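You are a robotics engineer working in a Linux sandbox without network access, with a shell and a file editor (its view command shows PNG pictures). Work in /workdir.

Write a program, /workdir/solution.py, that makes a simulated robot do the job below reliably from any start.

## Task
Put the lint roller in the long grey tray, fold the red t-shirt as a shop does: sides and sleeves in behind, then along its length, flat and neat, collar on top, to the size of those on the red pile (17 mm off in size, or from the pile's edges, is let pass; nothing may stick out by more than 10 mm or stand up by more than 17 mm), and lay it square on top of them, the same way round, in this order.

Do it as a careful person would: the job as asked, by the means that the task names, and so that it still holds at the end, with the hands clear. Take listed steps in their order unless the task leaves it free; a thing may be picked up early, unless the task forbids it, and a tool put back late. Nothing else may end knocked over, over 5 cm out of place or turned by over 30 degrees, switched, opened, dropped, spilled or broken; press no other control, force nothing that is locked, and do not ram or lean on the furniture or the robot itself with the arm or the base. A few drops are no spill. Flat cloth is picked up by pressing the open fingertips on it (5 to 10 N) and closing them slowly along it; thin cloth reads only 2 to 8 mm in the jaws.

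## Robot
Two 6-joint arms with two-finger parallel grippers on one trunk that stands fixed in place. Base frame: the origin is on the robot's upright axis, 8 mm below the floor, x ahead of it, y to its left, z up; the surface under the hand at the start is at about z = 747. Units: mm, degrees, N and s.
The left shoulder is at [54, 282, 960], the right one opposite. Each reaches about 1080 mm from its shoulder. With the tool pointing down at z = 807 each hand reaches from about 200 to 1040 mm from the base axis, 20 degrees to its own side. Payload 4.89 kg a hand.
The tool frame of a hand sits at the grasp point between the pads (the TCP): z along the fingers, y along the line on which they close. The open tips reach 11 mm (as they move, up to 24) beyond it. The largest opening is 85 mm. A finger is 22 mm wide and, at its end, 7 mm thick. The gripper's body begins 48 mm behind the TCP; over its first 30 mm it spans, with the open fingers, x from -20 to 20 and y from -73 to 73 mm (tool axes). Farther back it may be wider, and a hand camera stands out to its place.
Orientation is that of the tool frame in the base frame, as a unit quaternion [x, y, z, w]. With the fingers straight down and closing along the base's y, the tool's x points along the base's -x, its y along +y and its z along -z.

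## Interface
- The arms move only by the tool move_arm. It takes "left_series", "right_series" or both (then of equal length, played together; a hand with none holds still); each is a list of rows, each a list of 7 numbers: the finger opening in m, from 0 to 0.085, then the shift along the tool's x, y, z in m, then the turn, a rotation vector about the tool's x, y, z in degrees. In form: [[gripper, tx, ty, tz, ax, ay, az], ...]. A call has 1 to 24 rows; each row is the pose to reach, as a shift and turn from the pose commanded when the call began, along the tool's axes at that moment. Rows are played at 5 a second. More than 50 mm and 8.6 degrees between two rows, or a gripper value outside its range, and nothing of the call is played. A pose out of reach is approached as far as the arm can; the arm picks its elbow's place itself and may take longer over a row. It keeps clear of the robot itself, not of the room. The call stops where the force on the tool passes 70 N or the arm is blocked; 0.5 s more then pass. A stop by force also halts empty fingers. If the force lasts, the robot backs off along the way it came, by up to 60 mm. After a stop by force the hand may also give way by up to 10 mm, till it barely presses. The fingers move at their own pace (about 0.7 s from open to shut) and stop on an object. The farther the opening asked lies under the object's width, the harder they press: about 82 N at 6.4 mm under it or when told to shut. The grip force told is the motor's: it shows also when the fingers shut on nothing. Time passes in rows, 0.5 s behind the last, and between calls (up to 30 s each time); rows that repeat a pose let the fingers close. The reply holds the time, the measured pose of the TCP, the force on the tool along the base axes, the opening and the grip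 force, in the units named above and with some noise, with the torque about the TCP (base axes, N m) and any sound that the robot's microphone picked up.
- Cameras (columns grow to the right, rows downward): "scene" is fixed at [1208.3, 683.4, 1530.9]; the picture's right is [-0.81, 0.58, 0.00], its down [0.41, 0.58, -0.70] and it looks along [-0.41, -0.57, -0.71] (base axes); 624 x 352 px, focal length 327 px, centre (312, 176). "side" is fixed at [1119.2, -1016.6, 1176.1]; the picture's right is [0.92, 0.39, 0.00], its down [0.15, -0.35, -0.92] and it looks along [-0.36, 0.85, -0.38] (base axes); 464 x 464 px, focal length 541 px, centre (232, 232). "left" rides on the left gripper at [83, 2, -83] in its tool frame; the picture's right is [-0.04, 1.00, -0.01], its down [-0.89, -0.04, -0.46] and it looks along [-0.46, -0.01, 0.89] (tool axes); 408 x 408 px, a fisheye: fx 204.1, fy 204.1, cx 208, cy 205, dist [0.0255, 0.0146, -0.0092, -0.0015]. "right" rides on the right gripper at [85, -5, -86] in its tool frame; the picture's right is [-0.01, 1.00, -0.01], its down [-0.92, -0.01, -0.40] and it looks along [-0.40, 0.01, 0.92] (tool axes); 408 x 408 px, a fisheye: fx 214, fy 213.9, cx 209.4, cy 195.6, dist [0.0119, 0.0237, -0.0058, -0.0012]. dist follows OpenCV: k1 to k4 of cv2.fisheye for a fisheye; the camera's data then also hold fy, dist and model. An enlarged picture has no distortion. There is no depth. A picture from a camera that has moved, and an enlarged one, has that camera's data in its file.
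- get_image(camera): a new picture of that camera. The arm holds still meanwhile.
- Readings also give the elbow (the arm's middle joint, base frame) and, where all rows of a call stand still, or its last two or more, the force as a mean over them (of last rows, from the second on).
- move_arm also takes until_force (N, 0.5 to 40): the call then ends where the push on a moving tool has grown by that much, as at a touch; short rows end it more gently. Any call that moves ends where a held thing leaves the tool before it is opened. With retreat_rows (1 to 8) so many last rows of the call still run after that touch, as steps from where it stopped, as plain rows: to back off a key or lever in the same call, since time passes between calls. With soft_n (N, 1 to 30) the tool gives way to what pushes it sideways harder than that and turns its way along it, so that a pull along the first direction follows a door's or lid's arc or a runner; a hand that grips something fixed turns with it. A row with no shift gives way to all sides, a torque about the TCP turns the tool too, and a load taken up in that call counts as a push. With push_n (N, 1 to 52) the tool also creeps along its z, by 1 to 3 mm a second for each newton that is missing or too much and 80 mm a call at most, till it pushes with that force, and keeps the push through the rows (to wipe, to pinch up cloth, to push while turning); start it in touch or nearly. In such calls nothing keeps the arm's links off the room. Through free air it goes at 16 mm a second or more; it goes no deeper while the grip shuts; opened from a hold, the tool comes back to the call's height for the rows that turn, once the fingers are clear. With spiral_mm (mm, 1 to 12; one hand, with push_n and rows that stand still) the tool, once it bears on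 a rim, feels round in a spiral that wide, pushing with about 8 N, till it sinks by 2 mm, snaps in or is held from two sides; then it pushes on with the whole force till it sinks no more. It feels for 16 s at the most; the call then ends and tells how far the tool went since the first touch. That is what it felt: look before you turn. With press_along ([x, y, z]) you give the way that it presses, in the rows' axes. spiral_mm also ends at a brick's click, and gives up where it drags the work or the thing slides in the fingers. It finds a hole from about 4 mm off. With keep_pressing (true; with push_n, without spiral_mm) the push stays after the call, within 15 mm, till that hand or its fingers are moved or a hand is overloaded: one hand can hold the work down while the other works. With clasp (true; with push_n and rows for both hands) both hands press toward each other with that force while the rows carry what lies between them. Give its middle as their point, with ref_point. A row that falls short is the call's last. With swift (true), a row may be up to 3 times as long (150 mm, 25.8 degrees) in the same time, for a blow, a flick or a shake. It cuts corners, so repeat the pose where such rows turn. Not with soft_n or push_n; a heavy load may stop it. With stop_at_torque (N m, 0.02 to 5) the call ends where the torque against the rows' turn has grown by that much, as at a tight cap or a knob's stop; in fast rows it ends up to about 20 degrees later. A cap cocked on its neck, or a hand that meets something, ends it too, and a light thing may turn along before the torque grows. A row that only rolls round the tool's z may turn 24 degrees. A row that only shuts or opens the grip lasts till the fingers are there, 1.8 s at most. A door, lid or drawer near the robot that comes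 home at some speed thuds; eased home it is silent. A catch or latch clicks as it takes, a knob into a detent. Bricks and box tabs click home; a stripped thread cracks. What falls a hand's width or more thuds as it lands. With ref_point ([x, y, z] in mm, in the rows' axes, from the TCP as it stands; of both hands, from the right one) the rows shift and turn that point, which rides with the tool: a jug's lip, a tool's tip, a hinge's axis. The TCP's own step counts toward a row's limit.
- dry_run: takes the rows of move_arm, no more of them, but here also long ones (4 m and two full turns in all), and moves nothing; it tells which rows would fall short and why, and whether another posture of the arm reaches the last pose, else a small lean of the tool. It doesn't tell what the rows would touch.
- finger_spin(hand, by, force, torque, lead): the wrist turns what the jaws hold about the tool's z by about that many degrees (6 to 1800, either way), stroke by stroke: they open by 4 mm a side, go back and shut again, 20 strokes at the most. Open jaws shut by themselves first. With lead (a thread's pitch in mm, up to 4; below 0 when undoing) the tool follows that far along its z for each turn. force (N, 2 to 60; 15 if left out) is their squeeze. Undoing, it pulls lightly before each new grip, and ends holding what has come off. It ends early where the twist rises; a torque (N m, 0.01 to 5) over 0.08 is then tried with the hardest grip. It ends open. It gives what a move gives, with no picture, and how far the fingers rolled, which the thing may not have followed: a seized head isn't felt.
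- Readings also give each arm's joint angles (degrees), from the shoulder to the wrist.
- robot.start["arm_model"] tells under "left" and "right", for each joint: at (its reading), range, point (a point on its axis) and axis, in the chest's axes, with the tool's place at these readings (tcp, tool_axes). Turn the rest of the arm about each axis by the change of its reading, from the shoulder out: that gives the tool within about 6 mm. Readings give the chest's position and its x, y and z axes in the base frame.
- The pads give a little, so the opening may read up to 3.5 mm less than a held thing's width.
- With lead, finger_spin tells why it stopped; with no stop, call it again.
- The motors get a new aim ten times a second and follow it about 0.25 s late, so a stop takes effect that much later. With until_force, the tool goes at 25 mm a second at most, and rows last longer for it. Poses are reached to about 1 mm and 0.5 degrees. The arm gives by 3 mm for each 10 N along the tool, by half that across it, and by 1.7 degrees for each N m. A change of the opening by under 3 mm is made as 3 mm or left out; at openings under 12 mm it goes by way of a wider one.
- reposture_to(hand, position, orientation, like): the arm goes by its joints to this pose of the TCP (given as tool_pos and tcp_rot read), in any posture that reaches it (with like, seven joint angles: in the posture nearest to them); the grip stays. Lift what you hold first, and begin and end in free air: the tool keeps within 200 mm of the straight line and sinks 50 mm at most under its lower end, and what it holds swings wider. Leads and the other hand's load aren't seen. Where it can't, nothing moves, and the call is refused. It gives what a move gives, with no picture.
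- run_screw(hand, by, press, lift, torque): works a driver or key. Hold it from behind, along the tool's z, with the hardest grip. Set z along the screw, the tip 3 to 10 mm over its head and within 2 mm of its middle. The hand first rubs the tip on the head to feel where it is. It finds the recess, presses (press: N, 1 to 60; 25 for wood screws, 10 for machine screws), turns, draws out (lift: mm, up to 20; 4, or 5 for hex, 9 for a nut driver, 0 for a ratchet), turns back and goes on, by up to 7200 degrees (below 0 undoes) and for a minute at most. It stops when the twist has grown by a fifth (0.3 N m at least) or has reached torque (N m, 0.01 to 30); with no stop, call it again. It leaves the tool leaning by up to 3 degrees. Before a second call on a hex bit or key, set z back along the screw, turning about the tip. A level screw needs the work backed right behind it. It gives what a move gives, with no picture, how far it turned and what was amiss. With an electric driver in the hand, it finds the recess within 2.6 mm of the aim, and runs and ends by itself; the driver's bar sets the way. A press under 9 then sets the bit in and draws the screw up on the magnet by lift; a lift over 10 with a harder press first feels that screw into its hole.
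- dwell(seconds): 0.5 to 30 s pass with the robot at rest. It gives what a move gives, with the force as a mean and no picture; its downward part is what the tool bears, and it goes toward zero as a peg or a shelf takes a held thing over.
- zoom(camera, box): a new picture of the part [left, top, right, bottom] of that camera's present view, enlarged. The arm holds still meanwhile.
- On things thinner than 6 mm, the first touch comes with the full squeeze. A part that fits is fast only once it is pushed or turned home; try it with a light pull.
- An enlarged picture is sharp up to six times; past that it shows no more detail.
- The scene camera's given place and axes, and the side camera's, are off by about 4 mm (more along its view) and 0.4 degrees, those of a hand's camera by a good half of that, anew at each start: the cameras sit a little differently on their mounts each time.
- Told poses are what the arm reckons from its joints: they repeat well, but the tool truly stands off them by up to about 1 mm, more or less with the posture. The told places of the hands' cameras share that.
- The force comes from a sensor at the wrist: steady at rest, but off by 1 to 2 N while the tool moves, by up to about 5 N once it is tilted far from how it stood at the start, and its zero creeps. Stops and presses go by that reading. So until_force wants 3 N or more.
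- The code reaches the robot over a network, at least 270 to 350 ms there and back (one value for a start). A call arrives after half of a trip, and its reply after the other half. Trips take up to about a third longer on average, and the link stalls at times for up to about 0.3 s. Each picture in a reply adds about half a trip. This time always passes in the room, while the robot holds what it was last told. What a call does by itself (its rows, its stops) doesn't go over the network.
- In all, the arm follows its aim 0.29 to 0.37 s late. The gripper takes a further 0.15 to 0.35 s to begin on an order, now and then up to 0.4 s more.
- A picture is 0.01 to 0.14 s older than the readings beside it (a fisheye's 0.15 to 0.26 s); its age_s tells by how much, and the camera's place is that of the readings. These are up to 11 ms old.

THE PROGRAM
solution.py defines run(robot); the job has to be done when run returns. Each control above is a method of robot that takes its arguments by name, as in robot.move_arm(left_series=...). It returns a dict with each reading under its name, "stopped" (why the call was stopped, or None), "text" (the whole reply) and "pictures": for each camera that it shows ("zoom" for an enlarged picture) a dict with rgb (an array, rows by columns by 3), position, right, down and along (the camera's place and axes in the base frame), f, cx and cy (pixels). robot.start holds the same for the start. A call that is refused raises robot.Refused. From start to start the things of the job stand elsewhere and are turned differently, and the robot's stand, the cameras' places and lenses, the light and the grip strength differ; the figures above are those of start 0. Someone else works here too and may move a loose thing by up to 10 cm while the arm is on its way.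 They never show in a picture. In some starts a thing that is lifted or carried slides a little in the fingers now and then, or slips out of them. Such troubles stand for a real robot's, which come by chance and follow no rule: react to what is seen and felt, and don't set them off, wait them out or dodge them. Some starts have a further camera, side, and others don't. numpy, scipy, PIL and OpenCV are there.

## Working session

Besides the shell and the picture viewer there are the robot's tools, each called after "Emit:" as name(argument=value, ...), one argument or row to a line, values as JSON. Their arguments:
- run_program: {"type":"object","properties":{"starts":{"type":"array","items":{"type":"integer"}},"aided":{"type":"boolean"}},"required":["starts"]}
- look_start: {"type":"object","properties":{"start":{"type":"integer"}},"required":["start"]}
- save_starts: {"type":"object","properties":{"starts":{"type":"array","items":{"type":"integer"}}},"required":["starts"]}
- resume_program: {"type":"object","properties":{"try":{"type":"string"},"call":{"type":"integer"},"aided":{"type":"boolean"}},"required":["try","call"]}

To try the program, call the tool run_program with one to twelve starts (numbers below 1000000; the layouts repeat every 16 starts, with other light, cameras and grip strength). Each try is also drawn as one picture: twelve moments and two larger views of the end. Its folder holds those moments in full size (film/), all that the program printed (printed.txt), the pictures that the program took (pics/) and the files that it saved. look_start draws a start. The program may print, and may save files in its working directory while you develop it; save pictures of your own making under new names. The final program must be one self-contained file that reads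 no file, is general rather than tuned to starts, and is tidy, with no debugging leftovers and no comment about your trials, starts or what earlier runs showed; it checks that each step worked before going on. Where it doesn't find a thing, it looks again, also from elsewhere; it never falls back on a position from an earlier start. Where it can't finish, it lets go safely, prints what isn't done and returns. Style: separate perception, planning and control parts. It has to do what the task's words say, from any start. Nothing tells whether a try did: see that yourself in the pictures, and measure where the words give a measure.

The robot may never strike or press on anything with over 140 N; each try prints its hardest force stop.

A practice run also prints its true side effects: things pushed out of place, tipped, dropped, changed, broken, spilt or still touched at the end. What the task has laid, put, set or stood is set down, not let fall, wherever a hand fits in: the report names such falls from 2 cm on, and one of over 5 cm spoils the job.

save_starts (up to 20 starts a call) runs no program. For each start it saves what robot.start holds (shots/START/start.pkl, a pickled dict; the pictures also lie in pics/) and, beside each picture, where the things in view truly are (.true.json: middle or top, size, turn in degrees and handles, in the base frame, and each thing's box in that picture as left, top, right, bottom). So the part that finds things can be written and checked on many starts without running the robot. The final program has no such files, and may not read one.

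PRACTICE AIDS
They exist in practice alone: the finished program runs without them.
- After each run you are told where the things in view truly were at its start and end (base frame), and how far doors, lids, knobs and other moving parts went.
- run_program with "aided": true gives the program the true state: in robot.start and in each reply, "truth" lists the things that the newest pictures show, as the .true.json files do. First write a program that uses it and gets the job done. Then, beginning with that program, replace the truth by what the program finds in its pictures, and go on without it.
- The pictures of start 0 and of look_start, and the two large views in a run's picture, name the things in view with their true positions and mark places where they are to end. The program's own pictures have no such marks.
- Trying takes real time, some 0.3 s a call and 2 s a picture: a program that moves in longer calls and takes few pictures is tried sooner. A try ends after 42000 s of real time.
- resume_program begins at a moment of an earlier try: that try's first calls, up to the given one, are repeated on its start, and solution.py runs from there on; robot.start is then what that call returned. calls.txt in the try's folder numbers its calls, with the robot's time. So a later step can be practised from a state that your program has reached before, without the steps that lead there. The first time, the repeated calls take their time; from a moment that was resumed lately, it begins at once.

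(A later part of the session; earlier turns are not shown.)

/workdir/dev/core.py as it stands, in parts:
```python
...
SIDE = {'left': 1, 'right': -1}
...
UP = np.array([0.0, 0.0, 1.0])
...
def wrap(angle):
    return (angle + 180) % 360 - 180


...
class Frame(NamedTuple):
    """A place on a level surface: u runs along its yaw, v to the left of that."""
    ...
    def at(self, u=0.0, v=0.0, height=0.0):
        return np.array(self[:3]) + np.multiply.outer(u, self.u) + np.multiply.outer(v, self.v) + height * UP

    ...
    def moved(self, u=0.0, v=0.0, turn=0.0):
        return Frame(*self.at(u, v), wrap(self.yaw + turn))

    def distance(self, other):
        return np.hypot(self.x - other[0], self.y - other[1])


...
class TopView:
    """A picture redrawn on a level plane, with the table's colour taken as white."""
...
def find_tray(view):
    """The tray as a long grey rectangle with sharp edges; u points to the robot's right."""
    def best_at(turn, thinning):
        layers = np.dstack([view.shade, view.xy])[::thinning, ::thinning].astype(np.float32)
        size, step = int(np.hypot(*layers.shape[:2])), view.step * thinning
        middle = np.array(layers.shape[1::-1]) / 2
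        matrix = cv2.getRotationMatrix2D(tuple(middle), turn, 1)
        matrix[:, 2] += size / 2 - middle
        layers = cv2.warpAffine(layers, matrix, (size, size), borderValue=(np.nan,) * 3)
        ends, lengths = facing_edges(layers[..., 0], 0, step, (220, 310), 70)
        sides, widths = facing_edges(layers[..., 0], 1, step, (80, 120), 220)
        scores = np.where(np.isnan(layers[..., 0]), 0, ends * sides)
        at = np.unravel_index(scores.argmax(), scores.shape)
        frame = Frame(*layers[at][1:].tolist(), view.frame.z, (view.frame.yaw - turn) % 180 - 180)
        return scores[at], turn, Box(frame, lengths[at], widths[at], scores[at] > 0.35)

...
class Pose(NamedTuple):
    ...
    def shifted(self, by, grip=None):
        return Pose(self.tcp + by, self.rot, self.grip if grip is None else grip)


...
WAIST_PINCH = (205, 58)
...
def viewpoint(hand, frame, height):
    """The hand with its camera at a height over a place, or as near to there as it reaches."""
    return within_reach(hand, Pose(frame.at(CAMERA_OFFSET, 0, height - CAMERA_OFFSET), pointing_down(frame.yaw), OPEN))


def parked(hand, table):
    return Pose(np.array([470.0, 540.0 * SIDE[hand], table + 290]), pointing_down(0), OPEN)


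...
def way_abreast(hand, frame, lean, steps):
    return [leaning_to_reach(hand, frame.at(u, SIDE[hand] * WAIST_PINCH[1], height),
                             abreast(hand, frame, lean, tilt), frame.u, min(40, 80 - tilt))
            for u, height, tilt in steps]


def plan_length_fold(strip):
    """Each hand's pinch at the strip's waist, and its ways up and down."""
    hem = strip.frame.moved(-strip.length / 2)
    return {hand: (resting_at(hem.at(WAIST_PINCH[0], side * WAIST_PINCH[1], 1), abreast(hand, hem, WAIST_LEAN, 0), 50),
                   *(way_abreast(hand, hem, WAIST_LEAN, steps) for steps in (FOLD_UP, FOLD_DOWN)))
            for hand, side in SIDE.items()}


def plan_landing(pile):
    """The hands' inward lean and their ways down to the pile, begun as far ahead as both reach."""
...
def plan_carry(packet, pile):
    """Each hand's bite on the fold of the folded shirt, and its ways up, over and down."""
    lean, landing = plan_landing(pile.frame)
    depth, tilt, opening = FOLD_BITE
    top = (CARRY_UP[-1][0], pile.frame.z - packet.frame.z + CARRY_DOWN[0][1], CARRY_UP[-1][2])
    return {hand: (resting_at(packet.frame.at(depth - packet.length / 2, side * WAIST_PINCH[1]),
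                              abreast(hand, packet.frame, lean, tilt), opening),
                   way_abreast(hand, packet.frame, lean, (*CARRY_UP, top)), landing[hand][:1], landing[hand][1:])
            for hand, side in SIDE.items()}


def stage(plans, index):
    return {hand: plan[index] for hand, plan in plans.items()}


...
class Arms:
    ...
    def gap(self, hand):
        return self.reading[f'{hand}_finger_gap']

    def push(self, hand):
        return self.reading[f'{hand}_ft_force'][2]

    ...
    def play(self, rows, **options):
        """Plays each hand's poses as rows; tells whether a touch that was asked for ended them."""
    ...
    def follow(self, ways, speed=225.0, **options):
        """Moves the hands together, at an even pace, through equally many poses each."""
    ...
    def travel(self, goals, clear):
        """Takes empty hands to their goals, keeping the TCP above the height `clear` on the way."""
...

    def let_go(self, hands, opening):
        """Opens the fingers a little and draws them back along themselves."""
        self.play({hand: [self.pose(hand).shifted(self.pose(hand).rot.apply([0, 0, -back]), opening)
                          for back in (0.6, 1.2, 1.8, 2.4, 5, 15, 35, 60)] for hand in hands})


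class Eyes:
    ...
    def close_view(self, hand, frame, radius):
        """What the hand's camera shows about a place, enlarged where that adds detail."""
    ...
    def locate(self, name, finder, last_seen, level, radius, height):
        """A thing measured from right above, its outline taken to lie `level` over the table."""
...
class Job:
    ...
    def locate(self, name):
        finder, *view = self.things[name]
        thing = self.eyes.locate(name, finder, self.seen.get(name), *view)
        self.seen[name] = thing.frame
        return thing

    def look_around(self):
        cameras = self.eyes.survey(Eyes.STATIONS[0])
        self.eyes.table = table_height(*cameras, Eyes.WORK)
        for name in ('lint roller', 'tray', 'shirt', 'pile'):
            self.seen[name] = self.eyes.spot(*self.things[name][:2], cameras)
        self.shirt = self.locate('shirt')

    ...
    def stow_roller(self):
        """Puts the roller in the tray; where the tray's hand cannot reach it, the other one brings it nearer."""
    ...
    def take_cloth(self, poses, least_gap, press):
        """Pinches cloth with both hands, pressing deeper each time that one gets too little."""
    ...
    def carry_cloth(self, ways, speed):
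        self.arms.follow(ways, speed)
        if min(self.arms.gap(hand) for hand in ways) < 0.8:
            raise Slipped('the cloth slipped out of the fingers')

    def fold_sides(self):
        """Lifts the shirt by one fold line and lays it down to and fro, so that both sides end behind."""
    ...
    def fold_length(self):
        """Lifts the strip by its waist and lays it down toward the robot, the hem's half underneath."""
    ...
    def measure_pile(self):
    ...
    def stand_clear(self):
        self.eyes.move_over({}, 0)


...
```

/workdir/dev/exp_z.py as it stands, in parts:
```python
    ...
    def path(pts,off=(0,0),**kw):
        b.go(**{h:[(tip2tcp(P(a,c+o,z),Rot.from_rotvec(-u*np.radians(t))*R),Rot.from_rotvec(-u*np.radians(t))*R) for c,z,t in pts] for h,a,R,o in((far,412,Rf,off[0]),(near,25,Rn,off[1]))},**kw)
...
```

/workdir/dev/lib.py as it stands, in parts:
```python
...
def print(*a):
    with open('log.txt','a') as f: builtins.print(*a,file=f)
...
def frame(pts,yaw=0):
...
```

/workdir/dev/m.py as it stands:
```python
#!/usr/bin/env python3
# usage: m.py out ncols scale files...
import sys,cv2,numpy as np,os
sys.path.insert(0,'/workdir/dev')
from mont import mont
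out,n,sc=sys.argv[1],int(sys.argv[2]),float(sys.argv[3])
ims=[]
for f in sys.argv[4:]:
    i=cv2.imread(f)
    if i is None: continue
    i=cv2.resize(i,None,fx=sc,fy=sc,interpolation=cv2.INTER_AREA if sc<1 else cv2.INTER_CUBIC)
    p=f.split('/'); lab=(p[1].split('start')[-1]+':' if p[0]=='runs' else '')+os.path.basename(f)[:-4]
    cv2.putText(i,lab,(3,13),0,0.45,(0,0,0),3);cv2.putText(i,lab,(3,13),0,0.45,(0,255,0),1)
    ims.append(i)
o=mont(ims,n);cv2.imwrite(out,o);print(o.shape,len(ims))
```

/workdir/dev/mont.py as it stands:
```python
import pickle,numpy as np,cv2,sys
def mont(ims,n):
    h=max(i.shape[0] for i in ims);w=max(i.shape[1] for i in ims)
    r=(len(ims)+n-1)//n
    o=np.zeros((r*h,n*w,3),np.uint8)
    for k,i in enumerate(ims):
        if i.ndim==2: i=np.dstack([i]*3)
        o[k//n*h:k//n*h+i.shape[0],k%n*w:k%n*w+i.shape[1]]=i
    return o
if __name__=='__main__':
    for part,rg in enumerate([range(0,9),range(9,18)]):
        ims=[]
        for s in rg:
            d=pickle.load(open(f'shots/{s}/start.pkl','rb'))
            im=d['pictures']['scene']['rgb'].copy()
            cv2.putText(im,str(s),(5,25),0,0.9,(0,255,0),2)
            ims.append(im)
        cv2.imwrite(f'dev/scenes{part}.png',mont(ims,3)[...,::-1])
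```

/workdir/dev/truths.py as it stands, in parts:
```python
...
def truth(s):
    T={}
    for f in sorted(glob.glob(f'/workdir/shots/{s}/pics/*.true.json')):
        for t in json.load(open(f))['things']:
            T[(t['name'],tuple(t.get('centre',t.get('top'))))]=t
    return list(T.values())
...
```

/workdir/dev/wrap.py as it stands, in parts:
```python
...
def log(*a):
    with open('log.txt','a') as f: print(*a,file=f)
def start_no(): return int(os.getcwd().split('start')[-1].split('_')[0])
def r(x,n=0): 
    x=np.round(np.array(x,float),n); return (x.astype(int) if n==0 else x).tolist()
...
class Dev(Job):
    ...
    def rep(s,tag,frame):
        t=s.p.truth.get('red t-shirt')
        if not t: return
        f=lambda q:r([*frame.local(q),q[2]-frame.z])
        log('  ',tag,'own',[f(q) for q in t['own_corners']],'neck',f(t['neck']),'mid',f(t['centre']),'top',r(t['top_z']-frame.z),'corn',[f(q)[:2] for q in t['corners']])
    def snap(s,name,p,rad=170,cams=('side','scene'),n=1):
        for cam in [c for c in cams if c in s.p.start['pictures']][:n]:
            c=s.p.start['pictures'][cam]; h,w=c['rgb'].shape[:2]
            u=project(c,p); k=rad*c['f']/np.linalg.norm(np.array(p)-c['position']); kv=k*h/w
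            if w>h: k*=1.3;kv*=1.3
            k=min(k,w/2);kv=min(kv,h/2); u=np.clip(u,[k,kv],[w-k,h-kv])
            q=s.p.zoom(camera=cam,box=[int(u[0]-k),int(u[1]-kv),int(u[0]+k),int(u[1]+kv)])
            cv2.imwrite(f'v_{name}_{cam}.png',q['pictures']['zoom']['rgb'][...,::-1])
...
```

Emit:
run_program(
  starts=[230,233,235,236,228,232,242,241],
  aided=true,
)

```text
start 230: the program ran to its end; ended at 120 s after 57 calls; force stops 0; side effects: none; picture: runs/012_start230/film.png
truly, at the start (base frame, mm): lint roller middle [723.0, 353.0, 754.0], turned -93.0 degrees; roller tray top [872.0, -389.0, 737.0], turned -68.0 degrees; red t-shirt middle [752.0, 50.0, 737.0], its own corners (two of the hem, then the upper outer ends) [[513.0, 192.0, 735.0], [539.0, -139.0, 735.0], [853.0, -97.0, 748.0], [852.0, 304.0, 736.0]], the middle of its top edge [956.0, 57.0, 735.0], 96% lying open; folded red t-shirt middle [646.0, -310.0, 785.0], turned -93.0 degrees; folded red t-shirt middle [644.0, -312.0, 764.0], turned -91.0 degrees; folded red t-shirt middle [650.0, -320.0, 743.0], turned -94.0 degrees; long grey tray middle [872.0, -389.0, 745.0], turned -68.0 degrees
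truly, at the end (base frame, mm): lint roller middle [874.0, -394.0, 758.0], turned -158.0 degrees; roller tray top [872.0, -389.0, 737.0], turned -68.0 degrees; red t-shirt middle [752.0, 50.0, 737.0], its own corners (two of the hem, then the upper outer ends) [[513.0, 192.0, 735.0], [539.0, -139.0, 735.0], [853.0, -97.0, 748.0], [852.0, 304.0, 736.0]], the middle of its top edge [956.0, 57.0, 735.0], 96% lying open; folded red t-shirt middle [646.0, -311.0, 785.0], turned -93.0 degrees; folded red t-shirt middle [645.0, -312.0, 764.0], turned -91.0 degrees; folded red t-shirt middle [650.0, -320.0, 743.0], turned -94.0 degrees

start 233: the program ran to its end; ended at 128 s after 61 calls; force stops 0; side effects: none; picture: runs/012_start233/film.png
truly, at the start (base frame, mm): lint roller middle [704.0, 385.0, 760.0], turned 137.0 degrees; roller tray top [847.0, -425.0, 742.0], turned -103.0 degrees; red t-shirt middle [766.0, -12.0, 742.0], its own corners (two of the hem, then the upper outer ends) [[719.0, 66.0, 757.0], [524.0, -167.0, 743.0], [869.0, -264.0, 741.0], [877.0, 241.0, 741.0]], the middle of its top edge [961.0, -13.0, 740.0], 94% lying open; folded red t-shirt middle [583.0, -360.0, 790.0], turned -93.0 degrees; folded red t-shirt middle [584.0, -358.0, 769.0], turned -91.0 degrees; folded red t-shirt middle [589.0, -365.0, 748.0], turned -94.0 degrees
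truly, at the end (base frame, mm): lint roller middle [849.0, -417.0, 764.0], turned -13.0 degrees; roller tray top [847.0, -425.0, 742.0], turned -103.0 degrees; red t-shirt middle [766.0, -12.0, 742.0], its own corners (two of the hem, then the upper outer ends) [[719.0, 66.0, 757.0], [524.0, -167.0, 743.0], [869.0, -264.0, 741.0], [877.0, 241.0, 741.0]], the middle of its top edge [961.0, -13.0, 740.0], 94% lying open; folded red t-shirt middle [583.0, -360.0, 790.0], turned -93.0 degrees; folded red t-shirt middle [584.0, -358.0, 769.0], turned -91.0 degrees; folded red t-shirt middle [589.0, -365.0, 748.0], turned -94.0 degrees

start 235: the program ran to its end; ended at 130 s after 61 calls; force stops 0; side effects: none; picture: runs/012_start235/film.png
truly, at the start (base frame, mm): lint roller middle [897.0, 308.0, 763.0], turned -114.0 degrees; roller tray top [939.0, -487.0, 746.0], turned -108.0 degrees; red t-shirt middle [789.0, -54.0, 744.0], its own corners (two of the hem, then the upper outer ends) [[550.0, 102.0, 744.0], [565.0, -231.0, 744.0], [915.0, -301.0, 745.0], [892.0, 203.0, 745.0]], the middle of its top edge [992.0, -45.0, 744.0], 100% lying open; folded red t-shirt middle [660.0, -476.0, 794.0], turned -99.0 degrees; folded red t-shirt middle [658.0, -481.0, 773.0], turned -97.0 degrees; folded red t-shirt middle [663.0, -489.0, 752.0], turned -100.0 degrees; child shirts carton middle [1116.0, 320.0, 839.0], turned -89.0 degrees
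truly, at the end (base frame, mm): lint roller middle [936.0, -493.0, 767.0], turned 162.0 degrees; roller tray top [939.0, -487.0, 746.0], turned -108.0 degrees; red t-shirt middle [789.0, -54.0, 744.0], its own corners (two of the hem, then the upper outer ends) [[550.0, 102.0, 744.0], [565.0, -231.0, 744.0], [915.0, -301.0, 745.0], [892.0, 203.0, 745.0]], the middle of its top edge [992.0, -45.0, 744.0], 100% lying open; folded red t-shirt middle [660.0, -476.0, 794.0], turned -99.0 degrees; folded red t-shirt middle [658.0, -481.0, 773.0], turned -97.0 degrees; folded red t-shirt middle [663.0, -489.0, 752.0], turned -100.0 degrees

start 236: the program ran to its end; ended at 151 s after 89 calls; force stops 0; side effects: none; picture: runs/012_start236/film.png
truly, at the start (base frame, mm): lint roller middle [671.0, 373.0, 765.0], turned 26.0 degrees; roller tray top [898.0, -414.0, 747.0], turned -110.0 degrees; red t-shirt middle [763.0, 28.0, 746.0], its own corners (two of the hem, then the upper outer ends) [[518.0, 169.0, 745.0], [552.0, -163.0, 745.0], [910.0, -200.0, 745.0], [860.0, 280.0, 745.0]], the middle of its top edge [952.0, 61.0, 745.0], 100% lying open; folded red t-shirt middle [648.0, -343.0, 795.0], turned -95.0 degrees; folded red t-shirt middle [646.0, -347.0, 774.0], turned -94.0 degrees; folded red t-shirt middle [652.0, -355.0, 753.0], turned -96.0 degrees
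truly, at the end (base frame, mm): lint roller middle [897.0, -408.0, 768.0], turned -20.0 degrees; roller tray top [897.0, -414.0, 747.0], turned -110.0 degrees; red t-shirt middle [763.0, 28.0, 746.0], its own corners (two of the hem, then the upper outer ends) [[518.0, 169.0, 745.0], [552.0, -163.0, 745.0], [910.0, -200.0, 745.0], [860.0, 280.0, 745.0]], the middle of its top edge [952.0, 61.0, 745.0], 100% lying open; child shirts carton middle [1073.0, -520.0, 847.0], turned -92.0 degrees; long grey tray middle [897.0, -414.0, 755.0], turned -110.0 degrees; folded red t-shirt middle [648.0, -343.0, 795.0], turned -95.0 degrees; folded red t-shirt middle [646.0, -347.0, 774.0], turned -94.0 degrees; folded red t-shirt middle [652.0, -355.0, 753.0], turned -96.0 degrees
EXC

start 228: the program ran to its end; ended at 144 s after 75 calls; force stops 0; side effects: none; picture: runs/012_start228/film.png
truly, at the start (base frame, mm): lint roller middle [738.0, 365.0, 757.0], turned 130.0 degrees; roller tray top [848.0, -448.0, 739.0], turned -102.0 degrees; red t-shirt middle [759.0, -25.0, 738.0], its own corners (two of the hem, then the upper outer ends) [[535.0, 152.0, 737.0], [519.0, -180.0, 738.0], [861.0, -282.0, 738.0], [885.0, 222.0, 738.0]], the middle of its top edge [961.0, -34.0, 737.0], 100% lying open; folded red t-shirt middle [589.0, -410.0, 787.0], turned -100.0 degrees; folded red t-shirt middle [587.0, -412.0, 766.0], turned -99.0 degrees; folded red t-shirt middle [592.0, -420.0, 745.0], turned -102.0 degrees; long grey tray middle [848.0, -448.0, 748.0], turned -102.0 degrees; child shirts carton middle [991.0, -612.0, 834.0], turned -98.0 degrees; child shirts carton middle [1116.0, 325.0, 834.0], turned -95.0 degrees
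truly, at the end (base frame, mm): lint roller middle [847.0, -441.0, 761.0], turned -13.0 degrees; roller tray top [847.0, -448.0, 739.0], turned -102.0 degrees; red t-shirt middle [759.0, -25.0, 738.0], its own corners (two of the hem, then the upper outer ends) [[535.0, 152.0, 737.0], [519.0, -180.0, 738.0], [861.0, -282.0, 738.0], [885.0, 222.0, 738.0]], the middle of its top edge [961.0, -34.0, 737.0], 100% lying open; folded red t-shirt middle [589.0, -410.0, 787.0], turned -100.0 degrees; folded red t-shirt middle [587.0, -412.0, 766.0], turned -99.0 degrees; folded red t-shirt middle [592.0, -420.0, 745.0], turned -102.0 degrees

start 232: the program ran to its end; ended at 121 s after 59 calls; force stops 0; side effects: none; picture: runs/012_start232/film.png
truly, at the start (base frame, mm): lint roller middle [711.0, 377.0, 765.0], turned -70.0 degrees; roller tray top [940.0, -331.0, 748.0], turned -83.0 degrees; red t-shirt middle [769.0, 39.0, 747.0], its own corners (two of the hem, then the upper outer ends) [[516.0, 171.0, 746.0], [567.0, -158.0, 747.0], [923.0, -187.0, 746.0], [865.0, 287.0, 745.0]], the middle of its top edge [958.0, 65.0, 762.0], 100% lying open; folded red t-shirt middle [685.0, -410.0, 796.0], turned -93.0 degrees; folded red t-shirt middle [684.0, -416.0, 775.0], turned -92.0 degrees; folded red t-shirt middle [690.0, -424.0, 754.0], turned -95.0 degrees; long grey tray middle [940.0, -331.0, 757.0], turned -83.0 degrees
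truly, at the end (base frame, mm): lint roller middle [943.0, -336.0, 769.0], turned -174.0 degrees; roller tray top [940.0, -331.0, 748.0], turned -83.0 degrees; red t-shirt middle [769.0, 39.0, 747.0], its own corners (two of the hem, then the upper outer ends) [[516.0, 171.0, 746.0], [567.0, -158.0, 747.0], [923.0, -187.0, 746.0], [865.0, 287.0, 745.0]], the middle of its top edge [958.0, 65.0, 762.0], 100% lying open; folded red t-shirt middle [686.0, -411.0, 796.0], turned -93.0 degrees; folded red t-shirt middle [684.0, -416.0, 775.0], turned -92.0 degrees; folded red t-shirt middle [690.0, -424.0, 754.0], turned -95.0 degrees

start 242: the program ran to its end; ended at 128 s after 59 calls; force stops 0; side effects: none; picture: runs/012_start242/film.png
truly, at the start (base frame, mm): lint roller middle [849.0, 359.0, 757.0], turned 35.0 degrees; roller tray top [836.0, -448.0, 740.0], turned -103.0 degrees; red t-shirt middle [733.0, -27.0, 738.0], its own corners (two of the hem, then the upper outer ends) [[503.0, 142.0, 738.0], [500.0, -191.0, 738.0], [845.0, -281.0, 739.0], [850.0, 224.0, 739.0]], the middle of its top edge [936.0, -29.0, 737.0], 100% lying open; folded red t-shirt middle [559.0, -439.0, 788.0], turned -92.0 degrees; folded red t-shirt middle [561.0, -436.0, 767.0], turned -91.0 degrees; folded red t-shirt middle [567.0, -444.0, 746.0], turned -93.0 degrees; long grey tray middle [836.0, -448.0, 748.0], turned -103.0 degrees
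truly, at the end (base frame, mm): lint roller middle [837.0, -443.0, 761.0], turned -13.0 degrees; roller tray top [836.0, -449.0, 740.0], turned -103.0 degrees; red t-shirt middle [733.0, -27.0, 738.0], its own corners (two of the hem, then the upper outer ends) [[503.0, 142.0, 738.0], [500.0, -191.0, 738.0], [845.0, -281.0, 739.0], [850.0, 224.0, 739.0]], the middle of its top edge [936.0, -29.0, 737.0], 100% lying open; folded red t-shirt middle [560.0, -439.0, 788.0], turned -92.0 degrees; folded red t-shirt middle [561.0, -436.0, 767.0], turned -91.0 degrees; folded red t-shirt middle [567.0, -444.0, 746.0], turned -93.0 degrees

start 241: the program ran to its end; ended at 192 s after 107 calls; force stops 0; side effects: none; picture: runs/012_start241/film.png
truly, at the start (base frame, mm): lint roller middle [579.0, 355.0, 758.0], turned -37.0 degrees; roller tray top [939.0, -402.0, 740.0], turned -91.0 degrees; red t-shirt middle [759.0, 0.0, 739.0], its own corners (two of the hem, then the upper outer ends) [[502.0, 122.0, 738.0], [561.0, -205.0, 739.0], [917.0, -228.0, 739.0], [827.0, 268.0, 739.0]], the middle of its top edge [959.0, 36.0, 738.0], 100% lying open; folded red t-shirt middle [675.0, -421.0, 788.0], turned -80.0 degrees; folded red t-shirt middle [676.0, -416.0, 767.0], turned -79.0 degrees; folded red t-shirt middle [683.0, -423.0, 746.0], turned -82.0 degrees; long grey tray middle [939.0, -402.0, 749.0], turned -91.0 degrees
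truly, at the end (base frame, mm): lint roller middle [941.0, -403.0, 762.0], turned 179.0 degrees; roller tray top [940.0, -402.0, 740.0], turned -91.0 degrees; red t-shirt middle [759.0, 0.0, 739.0], its own corners (two of the hem, then the upper outer ends) [[502.0, 122.0, 738.0], [561.0, -205.0, 739.0], [917.0, -228.0, 739.0], [827.0, 268.0, 739.0]], the middle of its top edge [959.0, 36.0, 738.0], 100% lying open; folded red t-shirt middle [675.0, -421.0, 788.0], turned -80.0 degrees; folded red t-shirt middle [676.0, -416.0, 767.0], turned -79.0 degrees; folded red t-shirt middle [683.0, -423.0, 746.0], turned -82.0 degrees
```

```bash
cd /workdir; for d in runs/012_*; do echo == $d; grep -E "roller|tray|side|length|landing|carry|ok|Trouble|Error" $d/log.txt | sed 's/ rt[0-9]*//' | cut -c1-330; done
```

```text
== runs/012_start228
[14] #8 tray [846.0, -448.1, 739.0, -103.0] 252 90 true [848.0, -448.0, 748.0] -102.0
[20] #11 lint roller [742.2, 365.0, 739.0, -139.8] 201 24 true [738.0, 365.0, 757.0] 130.0
[38] #25 lint roller [807.1, 361.1, 739.0, -138.0] 201 24 true [803.0, 361.0, 757.0] 132.0
[65] #39 lint roller [659.1, 202.8, 735.5, 177.1] 201 25 true [652.0, 205.0, 757.0] 87.0
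[103] #56 lint roller [844.6, -444.7, 735.5, 77.2] 211 27 true [847.0, -441.0, 761.0] -13.0
[106] #59 tray [831.5, -442.4, 735.5, -106.0] 256 80 true [847.0, -448.0, 748.0] -102.0
side [534, 45, 738, -10] [('right', 0), ('left', 26)] 0.0s every row is in reach
length every row is in reach
landing 20 [100, 95, 68, 15, -45, -75, -88]
carry every row is in reach
ok
== runs/012_start230
[16] #7 tray [873.1, -392.5, 739.0, -68.0] 248 94 true [872.0, -389.0, 745.0] -68.0
[21] #10 lint roller [722.0, 352.4, 739.0, -3.6] 195 23 true [723.0, 353.0, 754.0] -93.0
[47] #24 lint roller [628.6, 254.4, 733.6, 4.4] 198 23 true [631.0, 256.0, 754.0] -86.0
[81] #39 lint roller [874.6, -392.6, 733.6, -68.3] 198 26 true [874.0, -394.0, 758.0] -158.0
[83] #41 tray [862.4, -399.1, 733.6, -65.0] 256 80 true [872.0, -389.0, 745.0] -68.0
side [530, 26, 736, -3] [('right', 0), ('left', 26)] 0.0s every row is in reach
length every row is in reach
landing 20 [100, 95, 68, 15, -45, -75, -88]
carry every row is in reach
ok
== runs/012_start232
[15] #8 tray [942.3, -333.0, 745.0, -83.0] 246 98 true [940.0, -331.0, 757.0] -83.0
[21] #10 lint roller [710.2, 377.3, 745.0, 19.9] 194 21 true [711.0, 377.0, 765.0] -70.0
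[46] #23 lint roller [617.0, 250.7, 744.3, 9.9] 192 21 true [620.0, 251.0, 765.0] -80.0
[81] #40 lint roller [947.1, -333.9, 744.3, -83.7] 201 28 true [943.0, -336.0, 769.0] -174.0
[84] #43 tray [933.2, -336.1, 744.3, -80.0] 246 106 true [940.0, -331.0, 757.0] -83.0
side [561, -69, 746, 3] [('left', 0), ('right', 26)] 0.2s every row is in reach
length every row is in reach
landing 20 [100, 95, 68, 15, -45, -75, -88]
carry every row is in reach
ok
== runs/012_start233
[14] #8 tray [846.0, -428.7, 741.0, -103.0] 264 96 true [847.0, -425.0, 751.0] -103.0
[20] #11 lint roller [711.9, 386.1, 741.0, -132.8] 205 24 true [704.0, 385.0, 760.0] 137.0
[48] #25 lint roller [652.0, 213.6, 738.7, 178.7] 203 25 true [641.0, 214.0, 760.0] 89.0
[86] #42 lint roller [846.7, -425.4, 738.7, 77.0] 216 28 true [849.0, -417.0, 764.0] -13.0
[89] #45 tray [832.6, -423.0, 738.7, -107.0] 266 80 true [847.0, -425.0, 751.0] -103.0
side [524, 11, 741, -1] [('left', 12), ('right', 26)] 0.2s every row is in reach
length every row is in reach
landing 20 [100, 95, 68, 15, -45, -75, -88]
carry every row is in reach
ok
== runs/012_start235
[15] #8 tray [937.2, -487.0, 744.0, -108.0] 260 104 true [939.0, -487.0, 754.0] -108.0
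[20] #11 lint roller [896.1, 306.8, 744.0, -23.6] 207 24 true [897.0, 308.0, 763.0] -114.0
[46] #24 lint roller [658.6, 161.9, 742.2, 2.2] 200 23 true [664.0, 164.0, 763.0] -88.0
[85] #41 lint roller [939.1, -488.3, 742.2, -107.7] 205 28 true [936.0, -493.0, 767.0] 162.0
[88] #44 tray [953.5, -493.5, 742.2, -110.0] 262 82 true [939.0, -487.0, 754.0] -108.0
side [557, 73, 744, -4] [('right', 0), ('left', 26)] 0.1s every row is in reach
length every row is in reach
landing 36 [80, 76, 68, 15, -45, -75, -88]
carry every row is in reach
ok
== runs/012_start236
[15] #9 tray [895.7, -413.4, 748.0, -110.0] 260 92 true [898.0, -414.0, 755.0] -110.0
[20] #12 lint roller [670.6, 370.7, 748.0, 115.4] 197 23 true [671.0, 373.0, 765.0] 26.0
[46] #26 lint roller [630.2, 238.9, 743.3, -177.9] 197 24 true [626.0, 238.0, 765.0] 92.0
[83] #43 lint roller [893.9, -412.3, 743.3, 69.9] 213 29 true [897.0, -408.0, 768.0] -20.0
    j=Dev(robot); j.look_around(); j.stow_roller(); log('table felt',j.table)
  File "/workdir/dev/core.py", line 773, in stow_roller
    if roller.frame.distance(tray.frame) < tray.length / 2 and lies_in(roller, self.locate('tray')):
    raise Trouble(f'the {name} was not found')
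core.Trouble: the tray was not found
== runs/012_start241
[15] #8 tray [939.5, -402.5, 736.0, -91.0] 258 98 true [939.0, -402.0, 749.0] -91.0
[20] #10 lint roller [580.8, 353.6, 736.0, 52.6] 201 23 true [579.0, 355.0, 758.0] -37.0
[47] #23 lint roller [608.9, 199.8, 736.2, 9.5] 200 23 true [609.0, 200.0, 758.0] -80.0
[84] #40 lint roller [944.4, -399.2, 736.2, -90.7] 210 31 true [941.0, -403.0, 762.0] 179.0
[154] #91 tray [941.8, -409.2, 736.2, -94.0] 260 92 true [940.0, -402.0, 749.0] -91.0
side [527, -23, 738, 10] [('right', 0), ('left', 26)] 0.0s every row is in reach
length every row is in reach
landing 20 [100, 95, 68, 15, -45, -75, -88]
carry every row is in reach
ok
== runs/012_start242
[15] #8 tray [835.3, -448.7, 736.0, -103.0] 260 90 true [836.0, -448.0, 748.0] -103.0
[21] #10 lint roller [850.8, 357.2, 736.0, 125.3] 201 23 true [849.0, 359.0, 757.0] 35.0
[49] #23 lint roller [623.1, 198.4, 735.9, 179.2] 195 23 true [617.0, 198.0, 757.0] 89.0
[88] #40 lint roller [834.6, -447.2, 735.9, 77.2] 211 28 true [837.0, -443.0, 761.0] -13.0
[91] #43 tray [821.2, -445.1, 735.9, -106.0] 262 80 true [836.0, -449.0, 748.0] -103.0
side [499, 14, 738, -1] [('right', 0), ('left', 26)] 0.0s every row is in reach
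length every row is in reach
landing 20 [100, 95, 68, 15, -45, -75, -88]
carry every row is in reach
ok
```

```bash
cd /workdir; sed -i 's/scores = np.where(np.isnan(layers\[..., 0\]), 0, ends \* sides)/scores = ends * sides/' dev/core.py; cat > dev/t_tray3.py <<'EOF'
import sys,glob,pickle,time; sys.path.insert(0,'/workdir/dev')
from wrap import *
for d in sorted(glob.glob('runs/01[0-9]_*')):
    k=0
    for f in sorted(glob.glob(d+'/c*.pkl')):
        c,t=pickle.load(open(f,'rb')); q=t.get('long grey tray')
        if not q: continue
        T=Frame(*q['centre'][:2],q['foot_top_z'][0]+22,q['yaw']); ro=t['lint roller']
        if T.distance(ro['centre'])<30 and ro['centre'][2]<T.z+10 and T.distance(c['position'])<120 and k<2:
            k+=1; b=find_tray(TopView(c,T._replace(yaw=0),185,185))
            print(f[14:],b and (r(b.frame.distance(T)),r(b.length-q['size'][0]),r(b.width-q['size'][1]),int(b.whole)),end=' | ')
    print()
EOF
python3 dev/t_tray3.py; python3 dev/m.py dev/a.png 2 1 runs/012_start{235,242}/v_land*; grep -B3 -A3 "left the tool" runs/012_start228/moves.txt | cut -c1-220
```

```text
208/c041_right_right.pkl (2, 3, -4, 1) | 208/c042_right_zoom.pkl (5, 1, -4, 1) | 


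213/c041_right_right.pkl (2, 0, -2, 1) | 213/c042_right_zoom.pkl (2, -2, -4, 1) | 
224/c041_right_right.pkl (3, -9, -4, 1) | 224/c042_right_zoom.pkl (2, -3, -4, 1) | 
225/c026_right_right.pkl (2, -2, -2, 1) | 225/c027_right_zoom.pkl (2, 0, 0, 1) | 
227/c041_right_right.pkl (5, -3, -5, 1) | 227/c042_right_zoom.pkl (5, -3, -5, 1) | 
228/c143_right_right.pkl (2, 0, -3, 1) | 228/c144_right_zoom.pkl (2, 0, -3, 1) | 
229/c039_right_right.pkl (1, -4, -2, 1) | 229/c040_right_zoom.pkl (2, -4, -4, 1) | 
230/c060_right_right.pkl (3, -5, -4, 1) | 230/c090_right_right.pkl (5, -1, -4, 1) | 


234/c039_right_right.pkl (4, -7, -5, 1) | 

236/c055_right_right.pkl (3, 1, -1, 1) | 236/c056_right_zoom.pkl (3, -1, -1, 1) | 
239/c054_right_right.pkl (6, -1, -4, 1) | 
228/c055_right_right.pkl (2, 0, -3, 1) | 228/c056_right_zoom.pkl (2, 0, -3, 1) | 
230/c039_right_right.pkl (3, -5, -4, 1) | 230/c041_right_right.pkl (4, -3, -4, 1) | 
232/c039_right_right.pkl (6, -2, 0, 1) | 232/c040_right_zoom.pkl (7, -4, -4, 1) | 
233/c041_right_right.pkl (3, 2, -3, 1) | 233/c042_right_zoom.pkl (3, 4, -3, 1) | 
235/c040_right_right.pkl (1, -2, -1, 1) | 235/c041_right_zoom.pkl (2, -2, -1, 1) | 
236/c042_right_right.pkl (2, 1, -1, 1) | 236/c043_right_zoom.pkl (2, 3, -1, 1) | 
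241/c039_right_right.pkl (2, 0, -4, 1) | 241/c040_right_zoom.pkl (3, 0, 0, 1) | 
242/c039_right_right.pkl (2, 0, -2, 1) | 242/c040_right_zoom.pkl (1, 2, -4, 1) | 
(352, 1248, 3) 2
```

View /workdir/dev/a.png

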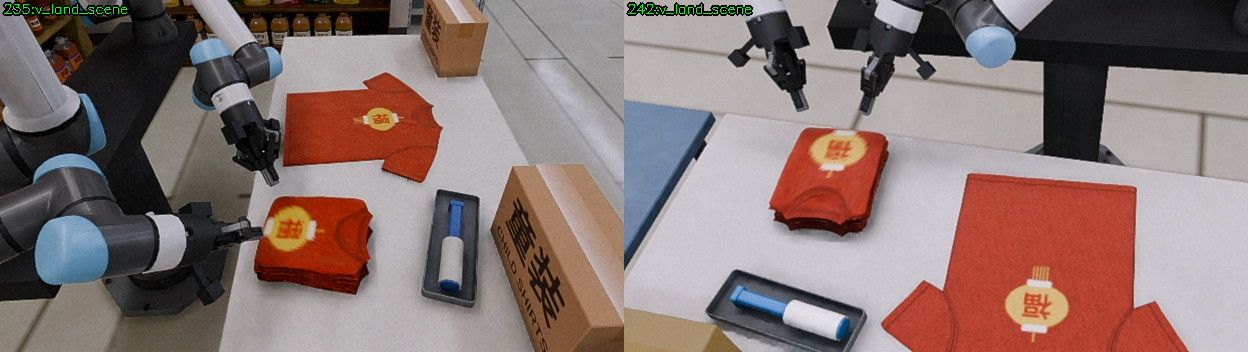

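```bash
cd /workdir; sed -n 5,14p runs/012_start228/moves.txt | cut -c1-200; python3 - <<'EOF'
s=open('dev/core.py').read()
s=s.replace('''    def let_go(self, hands, opening):''','''    def bite(self, poses, ahead):
        """Slides the lower fingers under a fold and shuts the hands; gives the gaps that remain."""
        self.follow({hand: [pose.shifted(12 * UP - 16 * ahead), pose.shifted(-16 * ahead), pose]
                     for hand, pose in poses.items()}, 60)
        self.play({hand: [pose.shifted(step * ahead, 0) for step in (0.5, 1.0, 1.5)] for hand, pose in poses.items()})
        return {hand: self.gap(hand) for hand in poses}

    def let_go(self, hands, opening):''')
s=s.replace("packet.frame.at(depth - packet.length / 2, side * WAIST_PINCH[1]),","packet.frame.at(depth - packet.length / 2, side * WAIST_PINCH[1], 0.5),")
open('dev/core.py','w').write(s)
s=open('dev/wrap.py').read()
s=s.replace("    def snap(s","""    def stereo(s,tag,P,hand='right'):
        cs=[]
        for v in (-40,40):
            s.arms.travel({hand:viewpoint(hand,P.moved(-10,v),300)},P.z+100)
            s.eyes.close_view(hand,P._replace(z=P.z+20),130); cs.append(s.p.lastpic)
        pickle.dump((cs,P),open(f'stereo_{tag}.pkl','wb'))
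    def final(s,tag):
        t=s.p.truth['folded red t-shirt']; s.rep(tag,Frame(*t['centre'][:2],t['foot_top_z'][1],t['yaw']+90))
    def peek(s,tag,frame):
        s.p.get_image(camera='scene'); s.rep(tag,frame)
    def snap(s""")
open('dev/wrap.py','w').write(s)
EOF
cat > solution.py <<'EOF'
import sys; sys.path.insert(0,'/workdir/dev')
from wrap import *
VAR={246:'A',249:'A',251:(26,50,45),252:(26,50,45),248:(26,50,45),240:(32,50,55),242:(32,50,55),244:(26,38,45),245:(26,38,45),247:(20,50,40),253:(34,54,45),254:(20,25,45)}
@guarded
def run(robot):
    N=start_no(); var=VAR[N]; log('VAR',var)
    j=Dev(robot); A=j.arms; j.look_around(); j.stow_roller(); log('table felt',j.table)
    j.measure_pile(); pile=j.pile; P=pile.frame
    j.fold_sides(); j.pile=pile
    if var=='A':
        core.WAIST_PINCH=(210,58); lean,landing=plan_landing(P); core.WAIST_LEAN=lean
        plans=plan_length_fold(j.strip._replace(frame=j.strip.frame._replace(z=j.table+2)))
        j.take_cloth(stage(plans,0),3,1); j.carry_cloth(stage(plans,1),150)
        plans={h:(None,way_abreast(h,j.strip.frame,lean,[(110,297,65)]),landing[h][:1],landing[h][1:]) for h in SIDE}
    else:
        core.WAIST_PINCH=(197,58); core.FOLD_BITE=var
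        j.fold_length(); K=j.packet.frame; j.stereo('k',K,'left' if K.y>0 else 'right')
        plans=plan_carry(j.packet,pile); st=stage(plans,0)
        j.stand_clear()
        A.travel({h:p.shifted(45*UP-20*K.u) for h,p in st.items()},j.table+80)
        log(' bite',A.bite(st,K.u),[A.push(h) for h in SIDE]); j.snap('bite',K.at(-50,0,20),150); j.rep('bite',K)
    j.carry_cloth(stage(plans,1),150); j.carry_cloth(stage(plans,2),180)
    j.snap('hang',P.at(60,0,110),220); j.rep('hang',P)
    j.carry_cloth(stage(plans,3),120); log(' gaps',[A.gap(h) for h in SIDE])
    j.snap('down',P.at(0,0,10),170); j.rep('down',P)
    A.let_go(SIDE,30); A.travel({'left':parked('left',j.table)},j.table+170)
    j.seen['stack']=P; j.locate('stack'); j.final('END'); j.stereo('p',P); j.snap('end',P.at(),150)
EOF
```

```text
12 [23] rt32 l:[721.8, 346.2, 833.0] g85.3 F[0.7, -0.5, -0.9] r:[470.7, -540.8, 1028.7] g85.3 F[0.6, 0.4, -0.3] 
14 [25] rt35 l:[720.8, 347.0, 815.0] g68.4 F[0.0, -1.2, 0.8] 
15 [27] rt37 l:[720.9, 346.9, 793.6] g68.4 F[-0.4, -0.4, 0.5] stopped in row 7 (left hand): the force on the tool changed by as much as was asked; the commanded pose now lies on the row's line, as far
16 [28] rt39 l:[721.1, 346.8, 802.0] g68.4 F[0.0, 0.0, -2.2] 
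17 [31] rt41 l:[721.0, 346.9, 802.1] g0.0 F[0.3, 0.1, -2.2] 
18 [33] rt43 l:[721.0, 346.8, 802.1] g68.1 F[0.2, -0.2, -2.4] 
19 [34] rt44 l:[720.8, 346.9, 862.7] g68.1 F[0.3, -1.2, -1.3] 
20 [36] rt46 l:[800.7, 364.8, 956.8] g85.3 F[-0.3, -1.1, -1.5] r:[470.0, -539.8, 1028.8] g85.3 F[0.3, -0.2, -0.3] 
23 [38] rt50 l:[866.9, 363.6, 956.9] g85.3 F[-0.3, -0.7, -1.4] r:[469.6, -540.1, 1029.0] g85.3 F[0.1, 0.1, -0.3] 
26 [41] rt55 l:[787.1, 342.1, 832.5] g85.3 F[0.6, -1.0, -0.9] r:[470.1, -539.6, 1029.0] g85.3 F[0.2, 0.4, 0.1] 
```

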